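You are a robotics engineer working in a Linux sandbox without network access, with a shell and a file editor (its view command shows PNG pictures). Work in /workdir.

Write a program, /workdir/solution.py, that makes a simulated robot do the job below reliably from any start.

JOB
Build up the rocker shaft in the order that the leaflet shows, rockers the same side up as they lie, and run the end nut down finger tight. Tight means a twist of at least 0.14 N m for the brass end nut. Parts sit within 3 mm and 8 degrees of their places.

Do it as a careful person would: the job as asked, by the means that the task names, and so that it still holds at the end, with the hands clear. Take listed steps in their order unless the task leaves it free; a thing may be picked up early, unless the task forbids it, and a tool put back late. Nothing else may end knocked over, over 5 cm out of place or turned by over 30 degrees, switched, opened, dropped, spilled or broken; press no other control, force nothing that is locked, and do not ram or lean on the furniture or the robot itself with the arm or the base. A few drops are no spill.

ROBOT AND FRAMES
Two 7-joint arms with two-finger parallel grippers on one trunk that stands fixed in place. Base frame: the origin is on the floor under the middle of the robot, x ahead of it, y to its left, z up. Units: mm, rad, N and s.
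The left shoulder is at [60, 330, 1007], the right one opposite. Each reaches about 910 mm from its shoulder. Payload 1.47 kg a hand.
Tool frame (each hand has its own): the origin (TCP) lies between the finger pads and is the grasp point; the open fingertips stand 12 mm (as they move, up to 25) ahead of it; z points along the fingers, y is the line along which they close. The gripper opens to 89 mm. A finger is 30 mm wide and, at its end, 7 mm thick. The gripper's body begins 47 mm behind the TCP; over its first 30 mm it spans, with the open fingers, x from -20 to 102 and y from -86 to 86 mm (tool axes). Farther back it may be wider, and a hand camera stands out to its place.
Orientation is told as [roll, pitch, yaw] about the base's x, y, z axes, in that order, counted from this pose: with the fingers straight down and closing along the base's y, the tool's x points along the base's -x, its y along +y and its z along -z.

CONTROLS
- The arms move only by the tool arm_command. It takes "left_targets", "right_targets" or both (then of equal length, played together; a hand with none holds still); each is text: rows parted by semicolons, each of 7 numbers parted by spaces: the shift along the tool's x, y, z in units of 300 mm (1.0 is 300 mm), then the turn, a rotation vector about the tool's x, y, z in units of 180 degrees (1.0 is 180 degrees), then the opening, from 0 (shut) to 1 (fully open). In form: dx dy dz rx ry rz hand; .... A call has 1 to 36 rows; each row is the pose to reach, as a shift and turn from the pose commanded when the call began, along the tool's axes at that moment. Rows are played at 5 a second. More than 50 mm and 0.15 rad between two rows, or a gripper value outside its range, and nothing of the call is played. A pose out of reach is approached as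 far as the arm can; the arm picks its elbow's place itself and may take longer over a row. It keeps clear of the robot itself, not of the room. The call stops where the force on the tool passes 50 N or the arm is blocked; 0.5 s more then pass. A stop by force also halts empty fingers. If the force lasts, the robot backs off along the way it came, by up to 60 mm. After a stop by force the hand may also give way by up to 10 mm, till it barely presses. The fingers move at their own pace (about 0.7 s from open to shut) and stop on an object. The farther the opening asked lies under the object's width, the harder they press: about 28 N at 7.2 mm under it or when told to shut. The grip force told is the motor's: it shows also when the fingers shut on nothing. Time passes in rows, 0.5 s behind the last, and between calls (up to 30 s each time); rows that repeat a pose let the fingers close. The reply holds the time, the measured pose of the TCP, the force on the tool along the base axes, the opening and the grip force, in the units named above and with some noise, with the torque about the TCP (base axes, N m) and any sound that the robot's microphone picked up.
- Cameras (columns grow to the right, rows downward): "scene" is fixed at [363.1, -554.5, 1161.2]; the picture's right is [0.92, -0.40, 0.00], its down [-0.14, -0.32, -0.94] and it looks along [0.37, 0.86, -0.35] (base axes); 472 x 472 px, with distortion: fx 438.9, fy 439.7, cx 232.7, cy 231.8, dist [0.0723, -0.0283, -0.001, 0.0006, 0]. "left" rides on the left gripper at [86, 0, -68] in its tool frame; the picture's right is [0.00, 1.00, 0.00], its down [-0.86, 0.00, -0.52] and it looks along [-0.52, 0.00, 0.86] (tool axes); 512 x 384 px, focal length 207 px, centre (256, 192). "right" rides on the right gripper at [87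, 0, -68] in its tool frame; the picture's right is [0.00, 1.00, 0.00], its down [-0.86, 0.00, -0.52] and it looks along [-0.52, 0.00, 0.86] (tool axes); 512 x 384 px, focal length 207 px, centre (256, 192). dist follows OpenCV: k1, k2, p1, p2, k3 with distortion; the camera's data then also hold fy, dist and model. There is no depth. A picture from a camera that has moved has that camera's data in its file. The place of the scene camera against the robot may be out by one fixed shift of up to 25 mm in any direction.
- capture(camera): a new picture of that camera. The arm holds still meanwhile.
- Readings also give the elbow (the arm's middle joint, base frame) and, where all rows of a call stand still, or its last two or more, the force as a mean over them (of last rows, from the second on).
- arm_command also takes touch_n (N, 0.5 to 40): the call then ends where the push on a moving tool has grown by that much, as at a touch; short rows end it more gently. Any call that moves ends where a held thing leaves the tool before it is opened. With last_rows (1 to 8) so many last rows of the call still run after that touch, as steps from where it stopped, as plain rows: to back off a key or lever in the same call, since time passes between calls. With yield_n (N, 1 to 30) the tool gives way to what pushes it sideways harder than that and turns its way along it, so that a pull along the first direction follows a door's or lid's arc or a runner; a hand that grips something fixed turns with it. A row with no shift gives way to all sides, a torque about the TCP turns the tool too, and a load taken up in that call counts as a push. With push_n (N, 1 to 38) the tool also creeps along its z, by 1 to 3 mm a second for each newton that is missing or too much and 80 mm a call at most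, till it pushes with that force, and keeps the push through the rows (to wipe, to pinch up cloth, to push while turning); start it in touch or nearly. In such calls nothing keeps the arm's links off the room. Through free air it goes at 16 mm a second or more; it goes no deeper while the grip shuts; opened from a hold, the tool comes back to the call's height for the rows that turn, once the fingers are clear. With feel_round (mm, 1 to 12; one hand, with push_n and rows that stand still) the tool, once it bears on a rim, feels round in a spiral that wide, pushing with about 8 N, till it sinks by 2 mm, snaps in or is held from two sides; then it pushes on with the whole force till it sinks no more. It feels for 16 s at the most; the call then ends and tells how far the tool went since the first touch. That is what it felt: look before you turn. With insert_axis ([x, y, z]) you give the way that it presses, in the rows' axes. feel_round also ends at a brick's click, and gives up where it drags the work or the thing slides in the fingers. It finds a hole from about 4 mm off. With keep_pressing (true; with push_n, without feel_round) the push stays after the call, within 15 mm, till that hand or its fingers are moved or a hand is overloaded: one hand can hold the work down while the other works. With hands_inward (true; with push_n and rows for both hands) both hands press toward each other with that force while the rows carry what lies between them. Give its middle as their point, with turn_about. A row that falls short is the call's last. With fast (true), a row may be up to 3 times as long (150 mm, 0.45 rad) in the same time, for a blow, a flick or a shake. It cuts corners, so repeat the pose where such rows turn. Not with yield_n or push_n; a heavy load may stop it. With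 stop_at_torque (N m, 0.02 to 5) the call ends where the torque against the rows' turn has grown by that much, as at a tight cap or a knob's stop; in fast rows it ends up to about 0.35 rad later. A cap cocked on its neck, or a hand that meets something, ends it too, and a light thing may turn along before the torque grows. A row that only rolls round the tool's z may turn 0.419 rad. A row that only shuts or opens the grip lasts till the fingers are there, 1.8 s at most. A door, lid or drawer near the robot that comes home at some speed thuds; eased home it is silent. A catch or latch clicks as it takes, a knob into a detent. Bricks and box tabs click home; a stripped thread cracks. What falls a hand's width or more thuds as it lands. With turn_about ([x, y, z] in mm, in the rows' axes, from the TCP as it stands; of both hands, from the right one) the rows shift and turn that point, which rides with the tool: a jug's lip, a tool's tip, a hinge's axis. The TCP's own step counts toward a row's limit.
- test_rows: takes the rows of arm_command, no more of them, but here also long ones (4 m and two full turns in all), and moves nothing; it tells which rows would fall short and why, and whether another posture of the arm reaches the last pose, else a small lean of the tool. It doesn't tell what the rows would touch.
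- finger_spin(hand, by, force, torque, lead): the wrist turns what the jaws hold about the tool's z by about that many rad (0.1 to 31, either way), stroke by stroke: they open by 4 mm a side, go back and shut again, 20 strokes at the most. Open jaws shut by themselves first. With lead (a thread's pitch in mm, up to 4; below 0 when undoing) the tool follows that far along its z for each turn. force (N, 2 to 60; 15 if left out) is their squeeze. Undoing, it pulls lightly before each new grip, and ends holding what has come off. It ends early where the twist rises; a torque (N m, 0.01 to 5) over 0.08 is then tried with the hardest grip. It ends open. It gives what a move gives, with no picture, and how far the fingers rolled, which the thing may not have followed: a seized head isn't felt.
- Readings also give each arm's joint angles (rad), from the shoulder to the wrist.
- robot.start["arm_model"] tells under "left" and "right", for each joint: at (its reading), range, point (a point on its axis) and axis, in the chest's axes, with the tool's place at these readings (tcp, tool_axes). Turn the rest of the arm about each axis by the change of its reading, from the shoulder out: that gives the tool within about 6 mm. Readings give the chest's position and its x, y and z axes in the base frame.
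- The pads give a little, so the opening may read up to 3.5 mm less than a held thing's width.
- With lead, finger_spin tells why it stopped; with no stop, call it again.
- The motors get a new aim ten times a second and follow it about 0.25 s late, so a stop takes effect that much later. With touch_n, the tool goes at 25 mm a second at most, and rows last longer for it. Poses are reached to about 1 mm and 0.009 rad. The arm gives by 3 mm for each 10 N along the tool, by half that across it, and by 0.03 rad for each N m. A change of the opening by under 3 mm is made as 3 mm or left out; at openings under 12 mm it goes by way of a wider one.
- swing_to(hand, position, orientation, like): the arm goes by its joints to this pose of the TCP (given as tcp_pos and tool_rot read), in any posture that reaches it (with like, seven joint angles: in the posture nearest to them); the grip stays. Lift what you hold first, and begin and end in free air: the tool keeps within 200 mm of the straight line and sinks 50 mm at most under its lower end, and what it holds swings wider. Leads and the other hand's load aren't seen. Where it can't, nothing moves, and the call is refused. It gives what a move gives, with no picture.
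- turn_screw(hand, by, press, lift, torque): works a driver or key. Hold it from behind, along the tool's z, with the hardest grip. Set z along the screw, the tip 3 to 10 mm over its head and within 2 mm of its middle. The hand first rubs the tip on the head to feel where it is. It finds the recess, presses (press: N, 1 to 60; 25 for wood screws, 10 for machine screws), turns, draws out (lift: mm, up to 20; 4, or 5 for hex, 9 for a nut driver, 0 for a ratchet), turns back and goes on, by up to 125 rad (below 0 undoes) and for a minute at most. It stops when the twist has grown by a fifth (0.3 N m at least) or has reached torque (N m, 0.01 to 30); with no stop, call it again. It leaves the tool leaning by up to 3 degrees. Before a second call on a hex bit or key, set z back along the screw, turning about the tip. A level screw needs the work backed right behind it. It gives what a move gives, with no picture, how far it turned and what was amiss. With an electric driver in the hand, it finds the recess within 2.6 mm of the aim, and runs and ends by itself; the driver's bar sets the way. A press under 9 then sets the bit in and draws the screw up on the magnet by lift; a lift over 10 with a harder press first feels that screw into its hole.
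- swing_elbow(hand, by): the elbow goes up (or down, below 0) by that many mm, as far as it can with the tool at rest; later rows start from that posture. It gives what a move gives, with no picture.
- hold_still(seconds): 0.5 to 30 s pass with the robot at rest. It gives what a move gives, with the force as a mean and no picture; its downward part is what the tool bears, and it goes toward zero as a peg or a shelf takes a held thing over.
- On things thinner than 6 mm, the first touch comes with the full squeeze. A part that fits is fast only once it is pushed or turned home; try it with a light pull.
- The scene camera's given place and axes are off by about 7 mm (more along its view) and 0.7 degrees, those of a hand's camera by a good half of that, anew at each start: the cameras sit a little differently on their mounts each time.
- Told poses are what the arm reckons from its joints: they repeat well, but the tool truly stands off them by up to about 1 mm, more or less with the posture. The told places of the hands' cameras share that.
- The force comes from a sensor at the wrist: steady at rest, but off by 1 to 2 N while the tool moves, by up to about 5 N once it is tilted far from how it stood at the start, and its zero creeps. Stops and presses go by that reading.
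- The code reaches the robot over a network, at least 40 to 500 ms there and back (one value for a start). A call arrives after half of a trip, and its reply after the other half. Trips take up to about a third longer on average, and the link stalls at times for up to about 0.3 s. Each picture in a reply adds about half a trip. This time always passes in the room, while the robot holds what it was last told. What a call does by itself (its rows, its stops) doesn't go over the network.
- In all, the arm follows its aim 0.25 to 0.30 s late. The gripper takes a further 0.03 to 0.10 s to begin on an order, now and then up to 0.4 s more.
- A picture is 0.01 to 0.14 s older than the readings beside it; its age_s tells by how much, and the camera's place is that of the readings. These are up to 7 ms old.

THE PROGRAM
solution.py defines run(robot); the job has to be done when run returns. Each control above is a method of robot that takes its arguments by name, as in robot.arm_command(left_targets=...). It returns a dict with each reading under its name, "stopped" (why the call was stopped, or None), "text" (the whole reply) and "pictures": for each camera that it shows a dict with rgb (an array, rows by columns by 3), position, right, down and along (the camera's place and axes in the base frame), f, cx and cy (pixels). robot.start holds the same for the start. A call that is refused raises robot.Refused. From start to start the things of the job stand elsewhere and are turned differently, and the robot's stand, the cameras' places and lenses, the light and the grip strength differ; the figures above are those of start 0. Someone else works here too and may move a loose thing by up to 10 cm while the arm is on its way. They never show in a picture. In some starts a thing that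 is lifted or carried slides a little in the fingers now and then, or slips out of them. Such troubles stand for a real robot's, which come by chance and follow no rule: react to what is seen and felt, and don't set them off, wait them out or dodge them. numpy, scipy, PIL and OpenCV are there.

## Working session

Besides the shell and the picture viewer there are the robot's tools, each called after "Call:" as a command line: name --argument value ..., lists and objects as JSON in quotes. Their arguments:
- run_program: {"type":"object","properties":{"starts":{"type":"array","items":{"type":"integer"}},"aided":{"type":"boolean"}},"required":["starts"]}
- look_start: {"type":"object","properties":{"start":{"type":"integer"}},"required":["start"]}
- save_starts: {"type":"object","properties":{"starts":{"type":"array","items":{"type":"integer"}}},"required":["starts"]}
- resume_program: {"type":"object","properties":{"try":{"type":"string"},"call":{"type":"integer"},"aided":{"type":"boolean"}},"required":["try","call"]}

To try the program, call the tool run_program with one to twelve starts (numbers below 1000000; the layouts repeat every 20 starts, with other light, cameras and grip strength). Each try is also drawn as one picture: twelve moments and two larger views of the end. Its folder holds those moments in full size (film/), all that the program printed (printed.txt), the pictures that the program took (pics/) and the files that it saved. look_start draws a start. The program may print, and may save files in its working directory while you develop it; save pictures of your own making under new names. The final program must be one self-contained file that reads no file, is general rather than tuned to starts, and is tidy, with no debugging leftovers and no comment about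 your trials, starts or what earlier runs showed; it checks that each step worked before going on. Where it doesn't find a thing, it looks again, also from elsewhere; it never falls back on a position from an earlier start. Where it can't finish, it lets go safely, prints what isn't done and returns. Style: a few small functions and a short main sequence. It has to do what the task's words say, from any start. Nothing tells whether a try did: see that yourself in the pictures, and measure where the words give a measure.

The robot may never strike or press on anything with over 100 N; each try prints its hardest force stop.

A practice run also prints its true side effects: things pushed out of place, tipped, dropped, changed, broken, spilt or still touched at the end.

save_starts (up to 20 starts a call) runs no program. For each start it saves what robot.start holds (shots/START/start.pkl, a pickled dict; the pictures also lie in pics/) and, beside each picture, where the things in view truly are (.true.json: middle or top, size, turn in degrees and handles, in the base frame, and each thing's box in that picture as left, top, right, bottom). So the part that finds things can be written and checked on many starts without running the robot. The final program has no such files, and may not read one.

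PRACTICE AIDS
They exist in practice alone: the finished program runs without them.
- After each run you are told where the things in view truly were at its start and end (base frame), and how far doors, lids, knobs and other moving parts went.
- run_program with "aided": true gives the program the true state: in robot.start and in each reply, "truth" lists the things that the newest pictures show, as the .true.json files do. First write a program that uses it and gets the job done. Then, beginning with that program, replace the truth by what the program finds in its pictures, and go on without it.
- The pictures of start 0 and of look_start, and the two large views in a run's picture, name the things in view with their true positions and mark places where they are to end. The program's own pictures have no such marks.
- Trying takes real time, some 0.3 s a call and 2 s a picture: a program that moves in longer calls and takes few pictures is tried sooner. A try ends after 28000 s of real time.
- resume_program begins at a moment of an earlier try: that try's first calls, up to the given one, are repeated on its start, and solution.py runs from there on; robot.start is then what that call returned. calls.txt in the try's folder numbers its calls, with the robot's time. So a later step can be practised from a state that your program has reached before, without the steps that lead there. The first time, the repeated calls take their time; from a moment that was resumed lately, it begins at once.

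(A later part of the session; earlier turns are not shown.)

View /workdir/v/leaf.png

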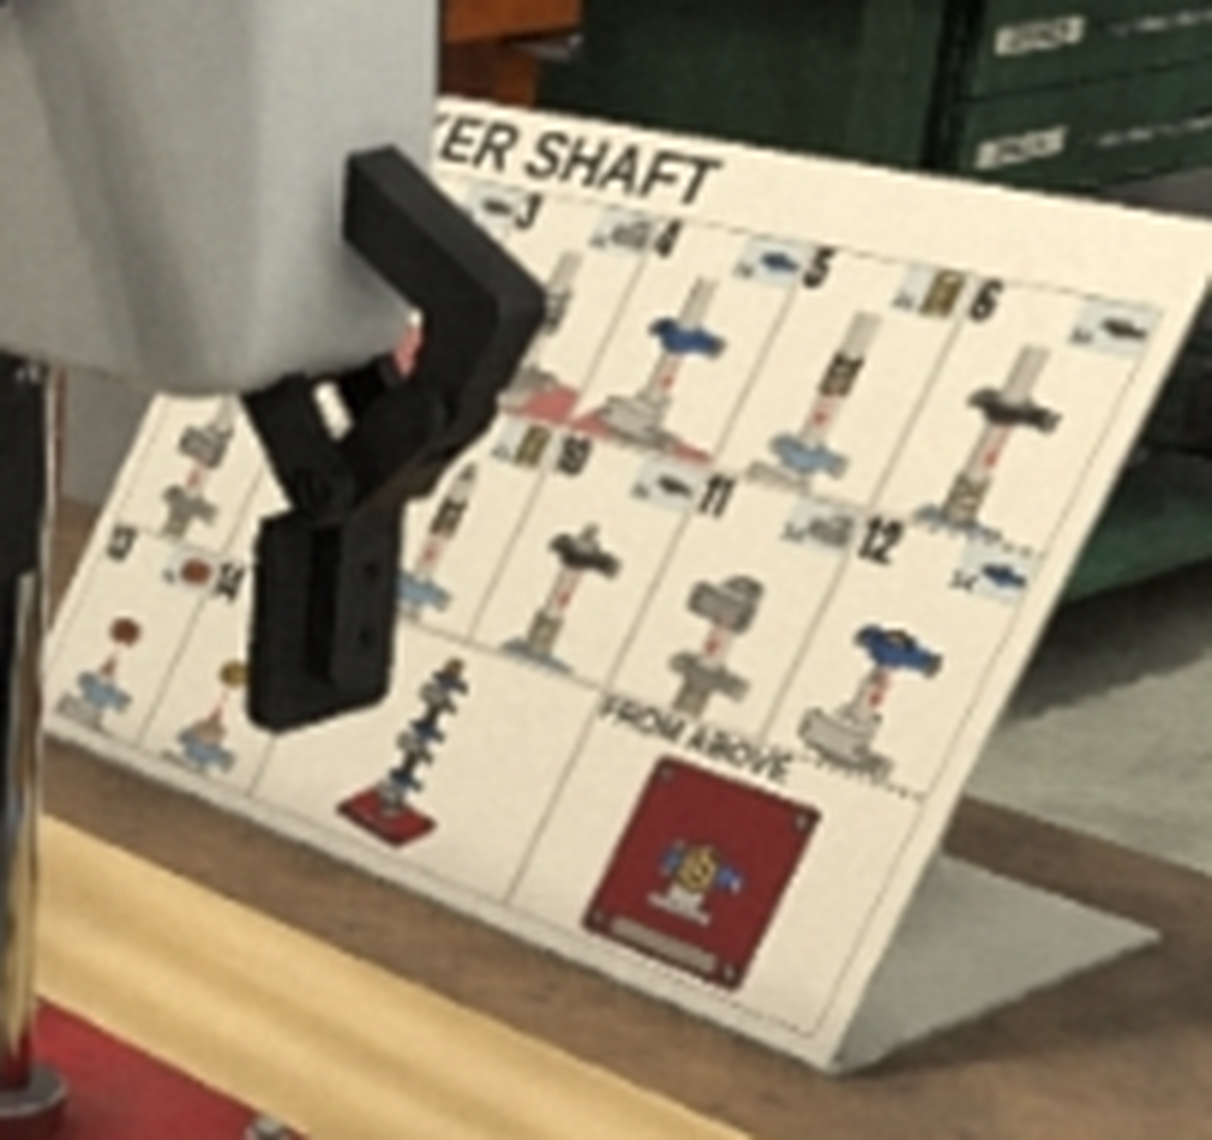

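```bash
cd /workdir; mkdir -p dev; cat > dev/lib0.py <<'EOF'
import numpy as np, pickle
from scipy.spatial.transform import Rotation as Rot
DOWN = np.diag([-1.0, 1.0, -1.0])
def tool_axes(az, tilt):
    return Rot.from_euler('yz', [-np.radians(tilt), np.radians(az)]).as_matrix() @ DOWN
class Arm:
    def __init__(s, robot, side):
        s.robot, s.side = robot, side
        s.take(robot.start); s.grip = s.width/89.0
    def take(s, r):
        s.r = r
        s.p = np.array(r[s.side+'_tcp_pos'], float)
        s.R = Rot.from_euler('xyz', r[s.side+'_tool_rot']).as_matrix() @ DOWN
        s.width = r[s.side+'_width']; s.force=np.array(r[s.side+'_wrist_force']); s.q=np.array(r[s.side+'_joint angles'])
        return r
    def rows(s, p, R, grip=None, step=40, turn=0.13, hold=0):
        if grip is not None: s.grip = min(1,max(0,grip/89.0))
        d = s.R.T @ (np.array(p,float)-s.p); w = Rot.from_matrix(s.R.T @ R).as_rotvec()
        n = int(max(1, np.ceil(np.linalg.norm(d)/step), np.ceil(np.linalg.norm(w)/turn)))
        rows = [np.r_[d*k/n/300, w*k/n/np.pi, min(1,s.grip)] for k in list(range(1,n+1))+[n]*hold]
        return '; '.join(' '.join('%.5f'%x for x in r) for r in rows)
    def go(s, p, R=None, grip=None, step=40, turn=0.13, hold=0, **kw):
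        R = s.R if R is None else R
        r = s.take(s.robot.arm_command(**{s.side+'_targets': s.rows(p,R,grip,step,turn,hold)}, **kw))
        print(s.side,'go',np.round(p,1),'->',s.p,'err %.1f %.3f'%(np.linalg.norm(s.p-p),Rot.from_matrix(s.R.T@R).magnitude()),'F',s.force,'w',s.width,'q',s.q,r['stopped'])
        return r
LOG=[]
def shot(robot, cam, tag=''):
    r = robot.capture(camera=cam); LOG.append((tag,cam,r)); pickle.dump(LOG,open('log.pkl','wb')); return r
EOF
cat > dev/e1.py <<'EOF'
def run(robot):
    L,Rr=Arm(robot,'left'),Arm(robot,'right')
    V=tool_axes(0,0)
    r=Rr.go([600,-100,1080],V); print(r['text']); print(r.keys(), r.get('pictures',{}).keys())
    r=shot(robot,'right'); print(r['text']); print(r.keys())
    Rr.go([780,-20,940],tool_axes(15,25)); shot(robot,'right')
    Rr.go([830,10,880],tool_axes(15,25)); shot(robot,'right')
    Rr.go([840,20,820],tool_axes(15,20)); shot(robot,'right'); shot(robot,'scene')
    Rr.go([700,-100,900],V)
    for x,y in [(690,-105),(690,-20),(765,-10),(645,30)]:
        Rr.go([x,y,830],tool_axes(0,0)); shot(robot,'right')
    Rr.go([620,-100,900],V)
    Rr.go([500,-200,1050],V)
    L.go([600,350,1080],V)
    L.go([800,330,950],tool_axes(-10,25)); shot(robot,'left')
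    L.go([860,290,900],tool_axes(-15,25)); shot(robot,'left')
    L.go([700,400,900],V)
    for x,y in [(690,405),(700,305)]:
        L.go([x+20,y,830],tool_axes(0,-15)); shot(robot,'left')
    L.go([700,305,1100],V)
    L.go([685,160,1060],V); shot(robot,'left'); shot(robot,'scene')
    L.go([600,160,1060],V)
    L.go([600,160,1000],tool_axes(0,40)); shot(robot,'left'); shot(robot,'scene')
EOF
cat dev/lib0.py dev/e1.py > solution.py
```

```text
(no output)
```

Call:
run_program --starts '[0]' --aided true

```text
start 0: the program ran to its end; ended at 47 s after 38 calls; force stops 0; side effects: none; picture: runs/002_start0/film.png
truly, at the start (base frame, mm): black exhaust rocker middle [692.0, 406.0, 760.0], turned -82.0 degrees; alloy pedestal middle [700.0, 304.0, 762.0], turned -86.0 degrees; blue inlet rocker middle [767.0, -109.0, 760.0], turned -85.0 degrees; yellow spacer spring middle [620.0, -20.0, 767.0], turned -90.0 degrees; black exhaust rocker middle [621.0, 410.0, 760.0], turned -96.0 degrees; alloy pedestal middle [780.0, 311.0, 762.0], turned -95.0 degrees; blue inlet rocker middle [691.0, -105.0, 760.0], turned -98.0 degrees; yellow spacer spring middle [690.0, -20.0, 767.0], turned -90.0 degrees; black exhaust rocker middle [766.0, 410.0, 760.0], turned -94.0 degrees; alloy pedestal middle [620.0, 305.0, 762.0], turned -90.0 degrees; blue inlet rocker middle [622.0, -109.0, 760.0], turned -86.0 degrees; bronze thrust collar middle [765.0, -10.0, 757.0], turned -90.0 degrees; brass end nut middle [645.0, 45.0, 758.0], turned -90.0 degrees; rocker shaft stand middle [685.0, 160.0, 884.0], turned -90.0 degrees
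truly, at the end (base frame, mm): black exhaust rocker middle [730.0, 359.0, 760.0], turned -96.0 degrees; alloy pedestal middle [700.0, 304.0, 762.0], turned -86.0 degrees; blue inlet rocker middle [767.0, -109.0, 760.0], turned -85.0 degrees; yellow spacer spring middle [620.0, -20.0, 767.0], turned -90.0 degrees; black exhaust rocker middle [621.0, 410.0, 760.0], turned -96.0 degrees; alloy pedestal middle [780.0, 311.0, 762.0], turned -95.0 degrees; blue inlet rocker middle [691.0, -105.0, 760.0], turned -98.0 degrees; yellow spacer spring middle [690.0, -20.0, 767.0], turned -90.0 degrees; black exhaust rocker middle [766.0, 410.0, 760.0], turned -94.0 degrees; alloy pedestal middle [620.0, 305.0, 762.0], turned -90.0 degrees; blue inlet rocker middle [622.0, -109.0, 760.0], turned -86.0 degrees; bronze thrust collar middle [765.0, -10.0, 757.0], turned -90.0 degrees; brass end nut middle [645.0, 45.0, 758.0], turned -90.0 degrees; rocker shaft stand middle [685.0, 160.0, 884.0], turned -90.0 degrees; rocker job board middle [735.0, 160.0, 752.0], turned -90.0 degrees
8 -0.016  1.038 -2.964] None
right go [ 700 -100  900] -> [699.3 -99.3 899.8] err 1.0 0.003 F [ 0.  -0.3 -0.1] w 88.8 q [ 0.375  0.834 -0.054  1.012  0.04   1.293 -2.812] None
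right go [ 690 -105  830] -> [ 690.2 -105.6  829.7] err 0.7 0.004 F [-0.4 -0.3 -0.2] w 88.8 q [ 0.393  0.843 -0.082  1.199  0.068  1.107 -2.833] None
right go [690 -20 830] -> [691.  -20.7 830.2] err 1.2 0.004 F [0.2 0.  0. ] w 88.8 q [ 0.48   1.03  -0.051  0.866  0.045  1.25  -2.702] None
right go [765 -10 830] -> [710.5 -17.8 830.1] err 55.1 0.001 F [ 0.   0.  -0.4] w 88.8 q [ 0.457  1.276 -0.044  0.417  0.042  1.445 -2.704] None
right go [645  30 830] -> [645.5  31.2 830.1] err 1.3 0.001 F [-0.1 -0.1  0.2] w 88.8 q [ 0.592  0.93  -0.07   1.044  0.059  1.168 -2.616] None
right go [ 620 -100  900] -> [619.2 -99.6 899.3] err 1.1 0.001 F [-0.2 -0.1 -0.1] w 88.8 q [ 0.483  0.515 -0.115  1.541  0.063  1.087 -2.789] None
right go [ 500 -200 1050] -> [ 499.9 -200.2 1050.6] err 0.6 0.002 F [-0.1 -0.5  0.1] w 88.8 q [ 0.433 -0.073 -0.14   1.883 -0.01   1.328 -2.847] None
left go [ 600  350 1080] -> [ 600.7  350.5 1080. ] err 0.9 0.003 F [ 0.4 -0.1  0.8] w 88.8 q [ 2.122 -0.658 -1.656  1.396 -0.66   1.656 -2.761] None
left go [800 330 950] -> [799.5 328.9 951.3] err 1.8 0.005 F [ 0.5 -0.3  1.2] w 88.8 q [ 2.442 -1.058 -1.899  1.236 -1.091  1.042 -2.866] None
left go [860 290 900] -> [860.5 293.4 899.2] err 3.5 0.007 F [0.8 1.1 1.3] w 88.8 q [ 2.786 -1.335 -1.845  0.709 -1.236  1.145 -3.07 ] None
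left go [700 400 900] -> [700.  395.8 898.9] err 4.3 0.006 F [-0.3 -0.6  0.3] w 88.8 q [ 2.346 -1.112 -1.803  1.241 -1.068  1.518 -2.768] None
left go [710 405 830] -> [708.9 405.3 829.9] err 1.1 0.004 F [0.1 0.  0. ] w 88.8 q [ 2.859 -1.372 -2.004  0.389 -1.079  1.855 -3.068] None
left go [720 305 830] -> [711.9 370.8 830.8] err 66.3 0.005 F [-0.2 -0.5  0. ] w 88.8 q [ 2.915 -1.375 -2.002  0.374 -1.072  1.859 -3.026] None
left go [ 700  305 1100] -> [ 699.9  316.2 1059.9] err 41.6 0.034 F [0.3 0.  0.4] w 88.8 q [ 2.939 -1.028 -1.85   0.407 -1.091  1.995 -2.908] None
left go [ 685  160 1060] -> [ 682.7  159.3 1059.5] err 2.5 0.001 F [ 0.1 -0.3 -0.2] w 88.8 q [ 3.068 -1.044 -1.667  0.571 -1.194  1.958 -2.595] None
left go [ 600  160 1060] -> [ 601.4  160.6 1060.7] err 1.7 0.002 F [0.2 0.3 0.5] w 88.8 q [ 2.583 -0.983 -1.424  1.286 -1.026  1.847 -2.293] None
left go [ 600  160 1000] -> [599.8 160.8 999.8] err 0.8 0.009 F [ 0.4 -0.3  0.6] w 88.8 q [ 2.075 -1.051 -1.304  2.164 -1.662  1.227 -1.85 ] None
```

```bash
cd /workdir; ls runs/002_start0 runs/002_start0/*/; head -c 5000 runs/002_start0/printed.txt; cat runs/002_start0/calls.txt | cut -c1-150 | head -10
```

```text
runs/002_start0:
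calls.txt
film
film.png
log.pkl
pics
printed.txt
solution.py

runs/002_start0/film/:
00_0s.png
01_6s.png
02_9s.png
03_15s.png
04_22s.png
05_28s.png
06_28s.png
07_34s.png
08_41s.png
09_42s.png
10_47s.png
11_47s.png

runs/002_start0/pics/:
000_left.json
000_left.png
000_right.json
000_right.png
000_scene.json
000_scene.png
002_right.json
002_right.png
004_right.json
004_right.png
007_right.json
007_right.png
009_right.json
009_right.png
010_scene.json
010_scene.png
013_right.json
013_right.png
016_right.json
016_right.png
018_right.json
018_right.png
020_right.json
020_right.png
027_left.json
027_left.png
029_left.json
029_left.png
033_left.json
033_left.png
035_left.json
035_left.png
039_left.json
039_left.png
040_scene.json
040_scene.png
043_left.json
043_left.png
044_scene.json
044_scene.png
right go [ 600 -100 1080] -> [ 599.6 -100.7 1079.1] err 1.2 0.003 F [ 0.2 -0.4 -0.1] w 88.8 q [ 0.463  0.419 -0.089  1.168  0.037  1.559 -2.758] None
t: 2.0
left_tcp_pos: [388.7, 252.0, 1075.7]
left_tool_rot: [0.002, -0.003, 0.002]
left_wrist_force: [0.2, -0.3, 0.2]
left_moment: [0.04, 0.03, 0.0]
left_width: 88.8
left_finger_force: 0.1
left_joint angles: [1.433, -0.813, -0.78, 2.145, -0.541, 1.63, -2.34]
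left_elbow: [70.9, 521.0, 1235.0]
right_tcp_pos: [599.6, -100.7, 1079.1]
right_tool_rot: [0.0, 0.002, -0.002]
right_wrist_force: [0.2, -0.4, -0.1]
right_moment: [0.06, 0.02, 0.0]
right_width: 88.8
right_finger_force: 0.1
right_joint angles: [0.463, 0.419, -0.089, 1.168, 0.037, 1.559, -2.758]
right_elbow: [211.9, -259.8, 1252.9]
right joints allow a turn about the tool's z of: [6.109, -0.349]
chest position: [-0.0, 0.0, 1007.0]
chest axes: [[1.0, 0.0, -0.0001], [0.0, 1.0, 0.0], [0.0001, 0.0, 1.0]]
dict_keys(['stopped', 'text', 't', 'left_tcp_pos', 'left_tool_rot', 'left_wrist_force', 'left_moment', 'left_width', 'left_finger_force', 'left_joint angles', 'left_elbow', 'right_tcp_pos', 'right_tool_rot', 'right_wrist_force', 'right_moment', 'right_width', 'right_finger_force', 'right_joint angles', 'right_elbow', "right joints allow a turn about the tool's z of", 'chest position', 'chest axes', 'truth', 'pictures']) dict_keys([])
taken
dict_keys(['stopped', 'text', 'taken', 'truth', 'pictures'])
right go [780 -20 940] -> [780.1 -19.3 941.5] err 1.7 0.005 F [ 0.2  0.  -0.4] w 88.8 q [ 0.459  0.897 -0.07   0.939 -0.016  0.878 -2.971] None
right go [830  10 880] -> [806.4  -3.7 907.1] err 38.5 0.003 F [ 0.  -0.3  0.4] w 88.8 q [ 0.443  1.232 -0.061  0.436 -0.016  1.042 -2.964] None
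right go [840  20 820] -> [806.6  -3.6 904.9] err 94.2 0.089 F [0.  0.  0.2] w 88.8 q [ 0.443  1.234 -0.061  0.438 -0.016  1.038 -2.964] None
right go [ 700 -100  900] -> [699.3 -99.3 899.8] err 1.0 0.003 F [ 0.  -0.3 -0.1] w 88.8 q [ 0.375  0.834 -0.054  1.012  0.04   1.293 -2.812] None
right go [ 690 -105  830] -> [ 690.2 -105.6  829.7] err 0.7 0.004 F [-0.4 -0.3 -0.2] w 88.8 q [ 0.393  0.843 -0.082  1.199  0.068  1.107 -2.833] None
right go [690 -20 830] -> [691.  -20.7 830.2] err 1.2 0.004 F [0.2 0.  0. ] w 88.8 q [ 0.48   1.03  -0.051  0.866  0.045  1.25  -2.702] None
right go [765 -10 830] -> [710.5 -17.8 830.1] err 55.1 0.001 F [ 0.   0.  -0.4] w 88.8 q [ 0.457  1.276 -0.044  0.417  0.042  1.445 -2.704] None
right go [645  30 830] -> [645.5  31.2 830.1] err 1.3 0.001 F [-0.1 -0.1  0.2] w 88.8 q [ 0.592  0.93  -0.07   1.044  0.059  1.168 -2.616] None
right go [ 620 -100  900] -> [619.2 -99.6 899.3] err 1.1 0.001 F [-0.2 -0.1 -0.1] w 88.8 q [ 0.483  0.515 -0.115  1.541  0.063  1.087 -2.789] None
right go [ 500 -200 1050] -> [ 499.9 -200.2 1050.6] err 0.6 0.002 F [-0.1 -0.5  0.1] w 88.8 q [ 0.433 -0.073 -0.14   1.883 -0.01   1.328 -2.847] None
left go [ 600  350 1080] -> [ 600.7  350.5 1080. ] err 0.9 0.003 F [ 0.4 -0.1  0.8] w 88.8 q [ 2.122 -0.658 -1.656  1.396 -0.66   1.656 -2.761] None
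left go [800 330 950] -> [799.5 328.9 951.3] err 1.8 0.005 F [ 0.5 -0.3  1.2] w 88.8 q [ 2.442 -1.058 -1.899  1.236 -1.091  1.042 -2.866] None
left go [860 290 900] -> [860.5 293.4 899.2] err 3.5 0.007 F [0.8 1.1 1.3] w 88.8 q [ 2.786 -1.335 -1.845  0.709 -1.236  1.145 -3.07 ] None
left go [700 400 900] -> [700.  395.8 898.9] err 4.3 0.006 F [-0.3 -0.6  0.3] w 88.8 q [ 2.346 -1.112 -1.803  1.241 -1.068  1.518 -2.768] None
left go [710 405 830] -> [708.9 405.3 829.9] err 1.1 0.004 F [0.1 0.  0. ] w 88.8 q [ 2.859 -1.372 -2.004  0.389 -1.079  1.855 -3.068] None
left go [720 305 830] -> [711.9 370.8 830.8] err 66.3 0.005 F [-0.2 -0.5  0. ] w 88.8 q [ 2.915 -1.375 -2.002  0.374 -1.072  1.859 -3.026] None
left go [ 700  305 1100] -> [ 699.9  316.2 1059.9] err 41.6 0.034 F [0.3 0.  0.4] w 88.8 q [ 2.939 -1.028 -1.85   0.407 -1.091  1.995 -2.908] None
left go [ 685  160 1060] -> [ 682.7  159.3 1059.5] err 2.5 0.001 F [ 0.1 -0.3 -0.2] w 88.8 q [ 3.068 -1.044 -1.667  0.571 -1.194  1.958 -2.595] None
left go [ 600  160 1060] -> [ 601.4  160.6 1060.7] err 1.7 0.002 F [0.2 0.3 0.5] w 88.8 q [ 2.583 -0.983 -1.424  1.286 -1.026  1.847 -2.293] None
left go [ 600  160 1000] -> [599.8 160.8 999.8] err 0.8 0.009 F [ 0.4 -0.3  0.6] w 88.8 q [ 2.075 -1.051 -1.304  2.164 -1.662  1.227 -1.85 ] None
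1 2.0 s arm_command
2 2.3 s capture
3 4.7 s arm_command
4 5.0 s capture
5 6.4 s arm_command
6 6.6 s capture
7 7.8 s arm_command
8 8.2 s capture
9 8.6 s capture
10 10.7 s arm_command
```

View /workdir/runs/002_start0/film.png

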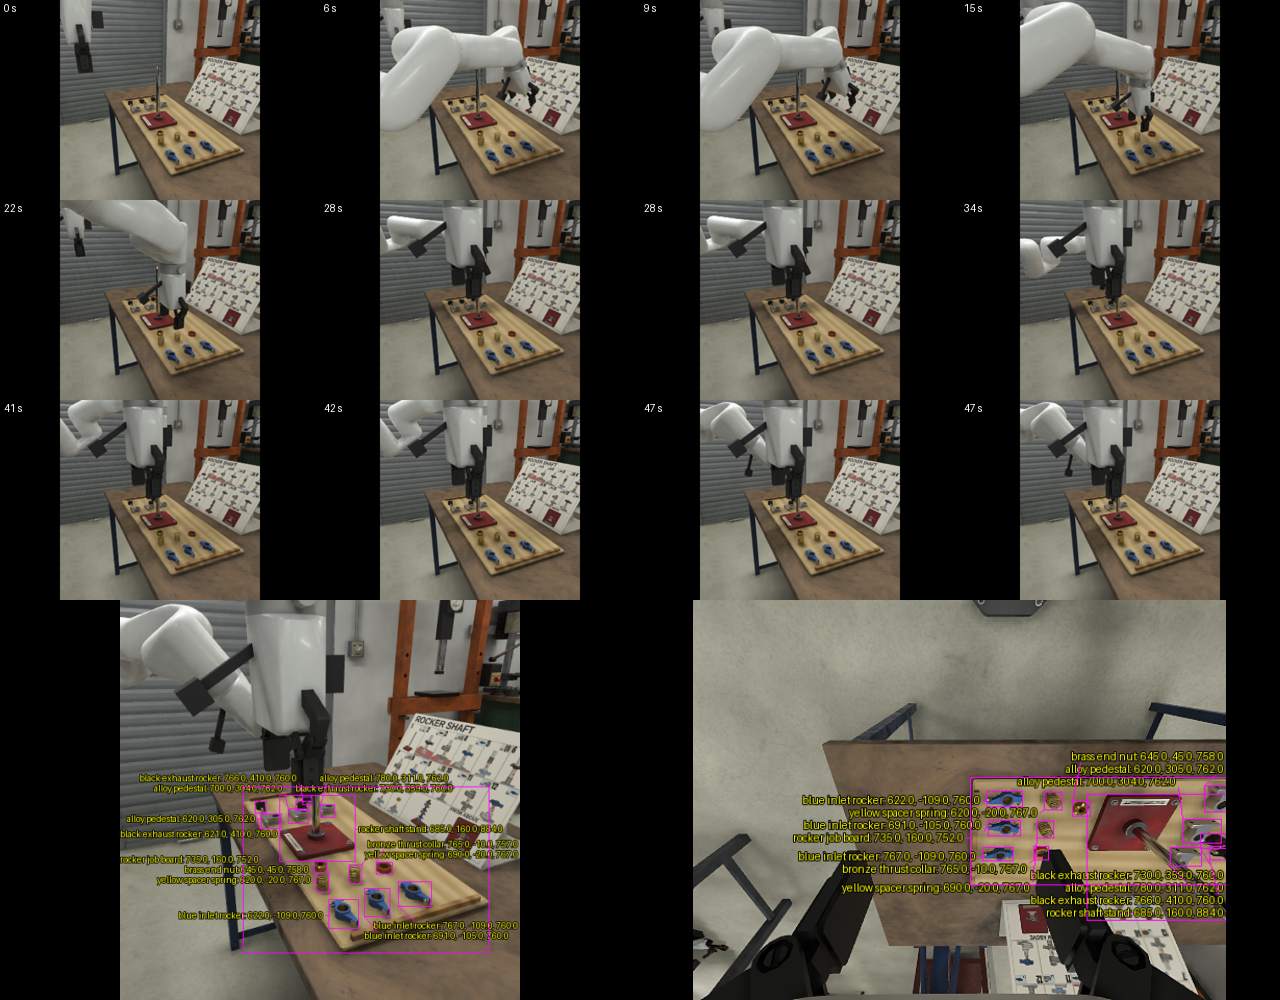

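```bash
cd /workdir; cat > dev/mont.py <<'EOF'
import sys
from PIL import Image, ImageDraw
# usage: mont.py out cols scale rot files...
out,cols,sc,rot=sys.argv[1],int(sys.argv[2]),float(sys.argv[3]),int(sys.argv[4]); fs=sys.argv[5:]
ims=[]
for f in fs:
    crop=None
    if ':' in f: f,c=f.split(':'); crop=[int(x) for x in c.split(',')]
    im=Image.open(f).convert('RGB')
    if crop: im=im.crop(crop)
    if 'scene' not in f: im=im.rotate(rot,expand=True)
    im=im.resize((int(im.width*sc),int(im.height*sc)),Image.LANCZOS); ImageDraw.Draw(im).text((3,3),f.split('/')[-1],fill=(255,255,0)); ims.append(im)
w=max(i.width for i in ims);h=max(i.height for i in ims)
W=Image.new('RGB',(w*cols,h*((len(ims)+cols-1)//cols)))
for k,i in enumerate(ims): W.paste(i,((k%cols)*w,(k//cols)*h))
W.save(out)
EOF
P=runs/002_start0/pics; python3 dev/mont.py v/a.png 2 1.7 180 $P/007_right.png $P/029_left.png $P/013_right.png $P/033_left.png
```

```text
(no output)
```

View /workdir/v/a.png

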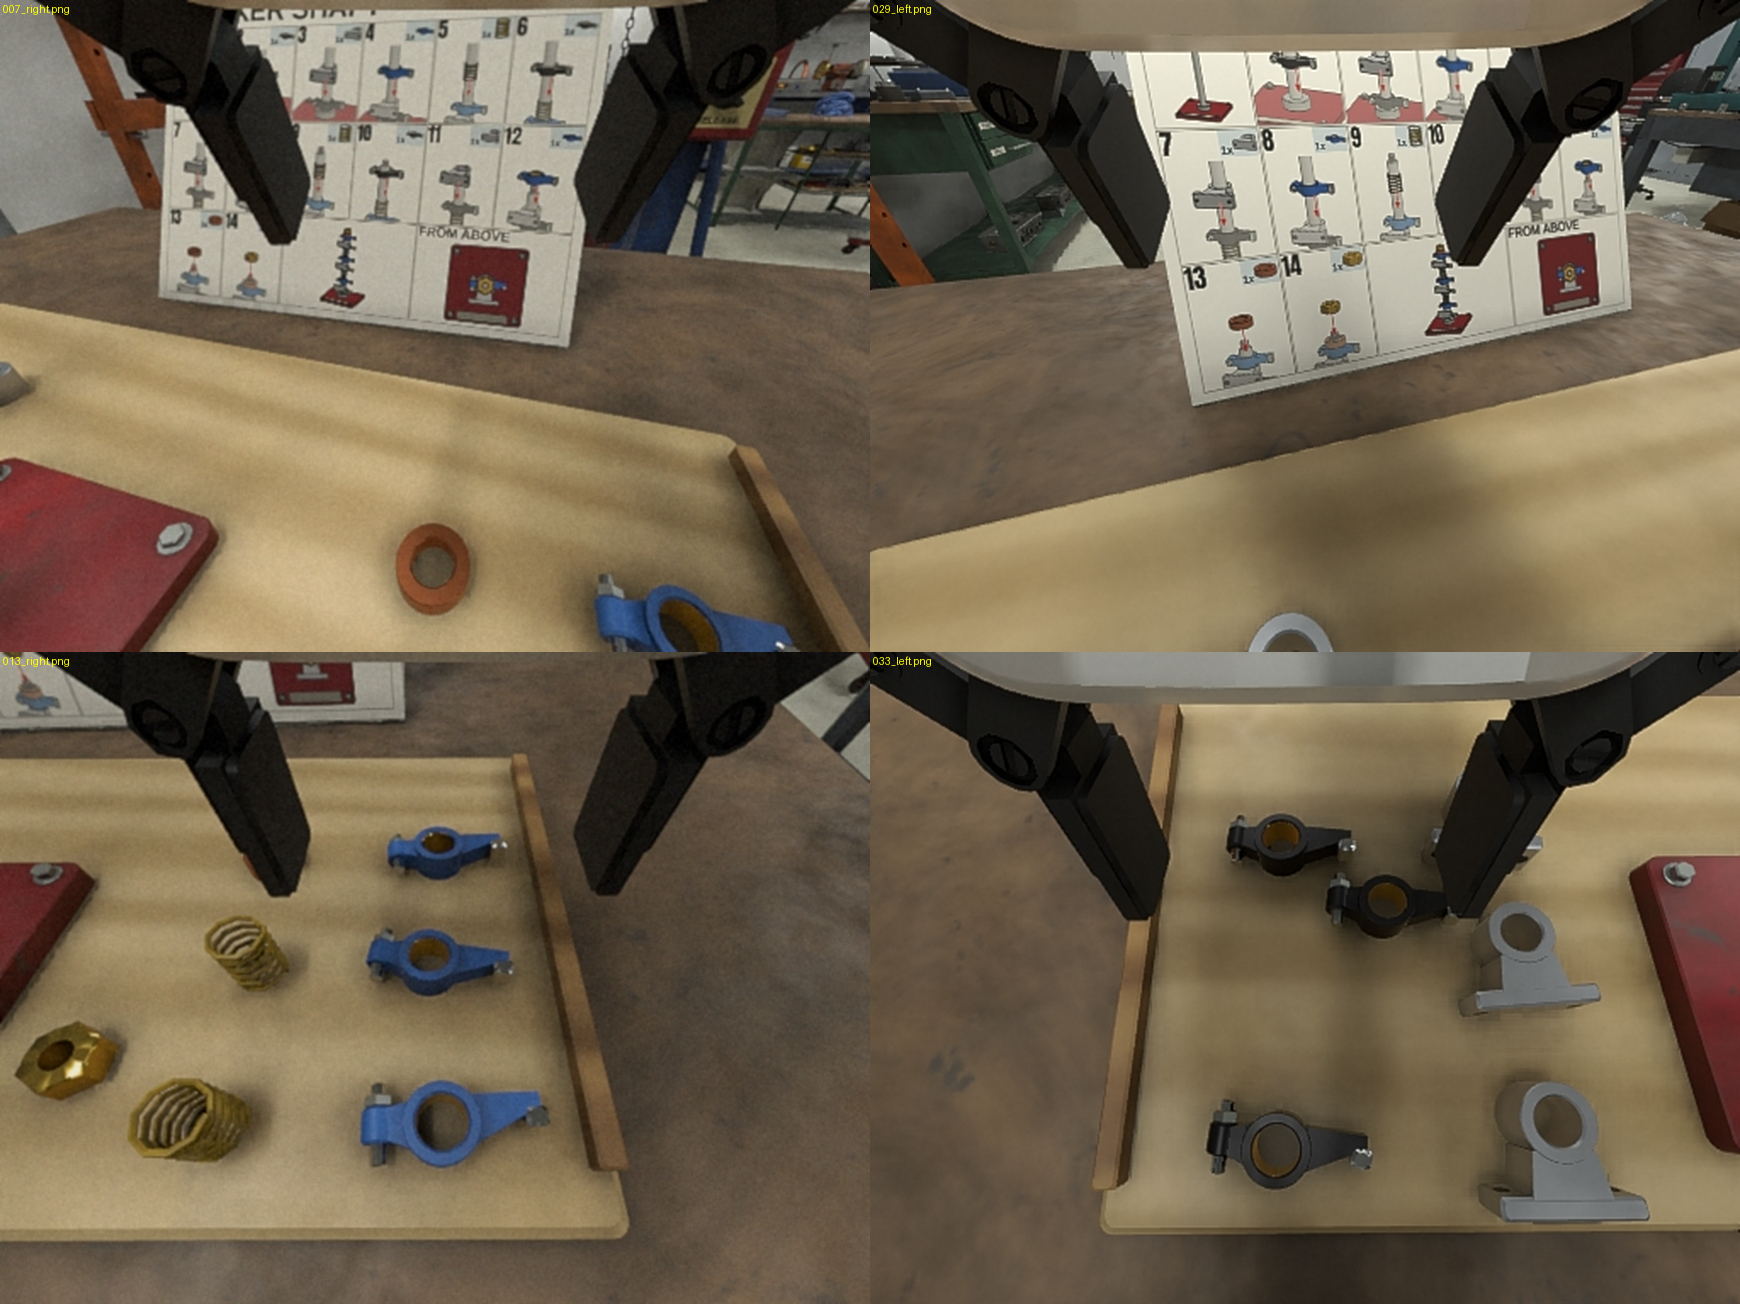

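```bash
cd /workdir; P=runs/002_start0/pics; python3 dev/mont.py v/a.png 1 5 180 $P/007_right.png:140,170,430,384 ;  python3 dev/mont.py v/b.png 1 5 180 $P/027_left.png:60,140,360,384; python3 dev/mont.py v/c.png 2 1.7 180 $P/039_left.png $P/043_left.png $P/040_scene.png $P/020_right.png
```

```text
(no output)
```

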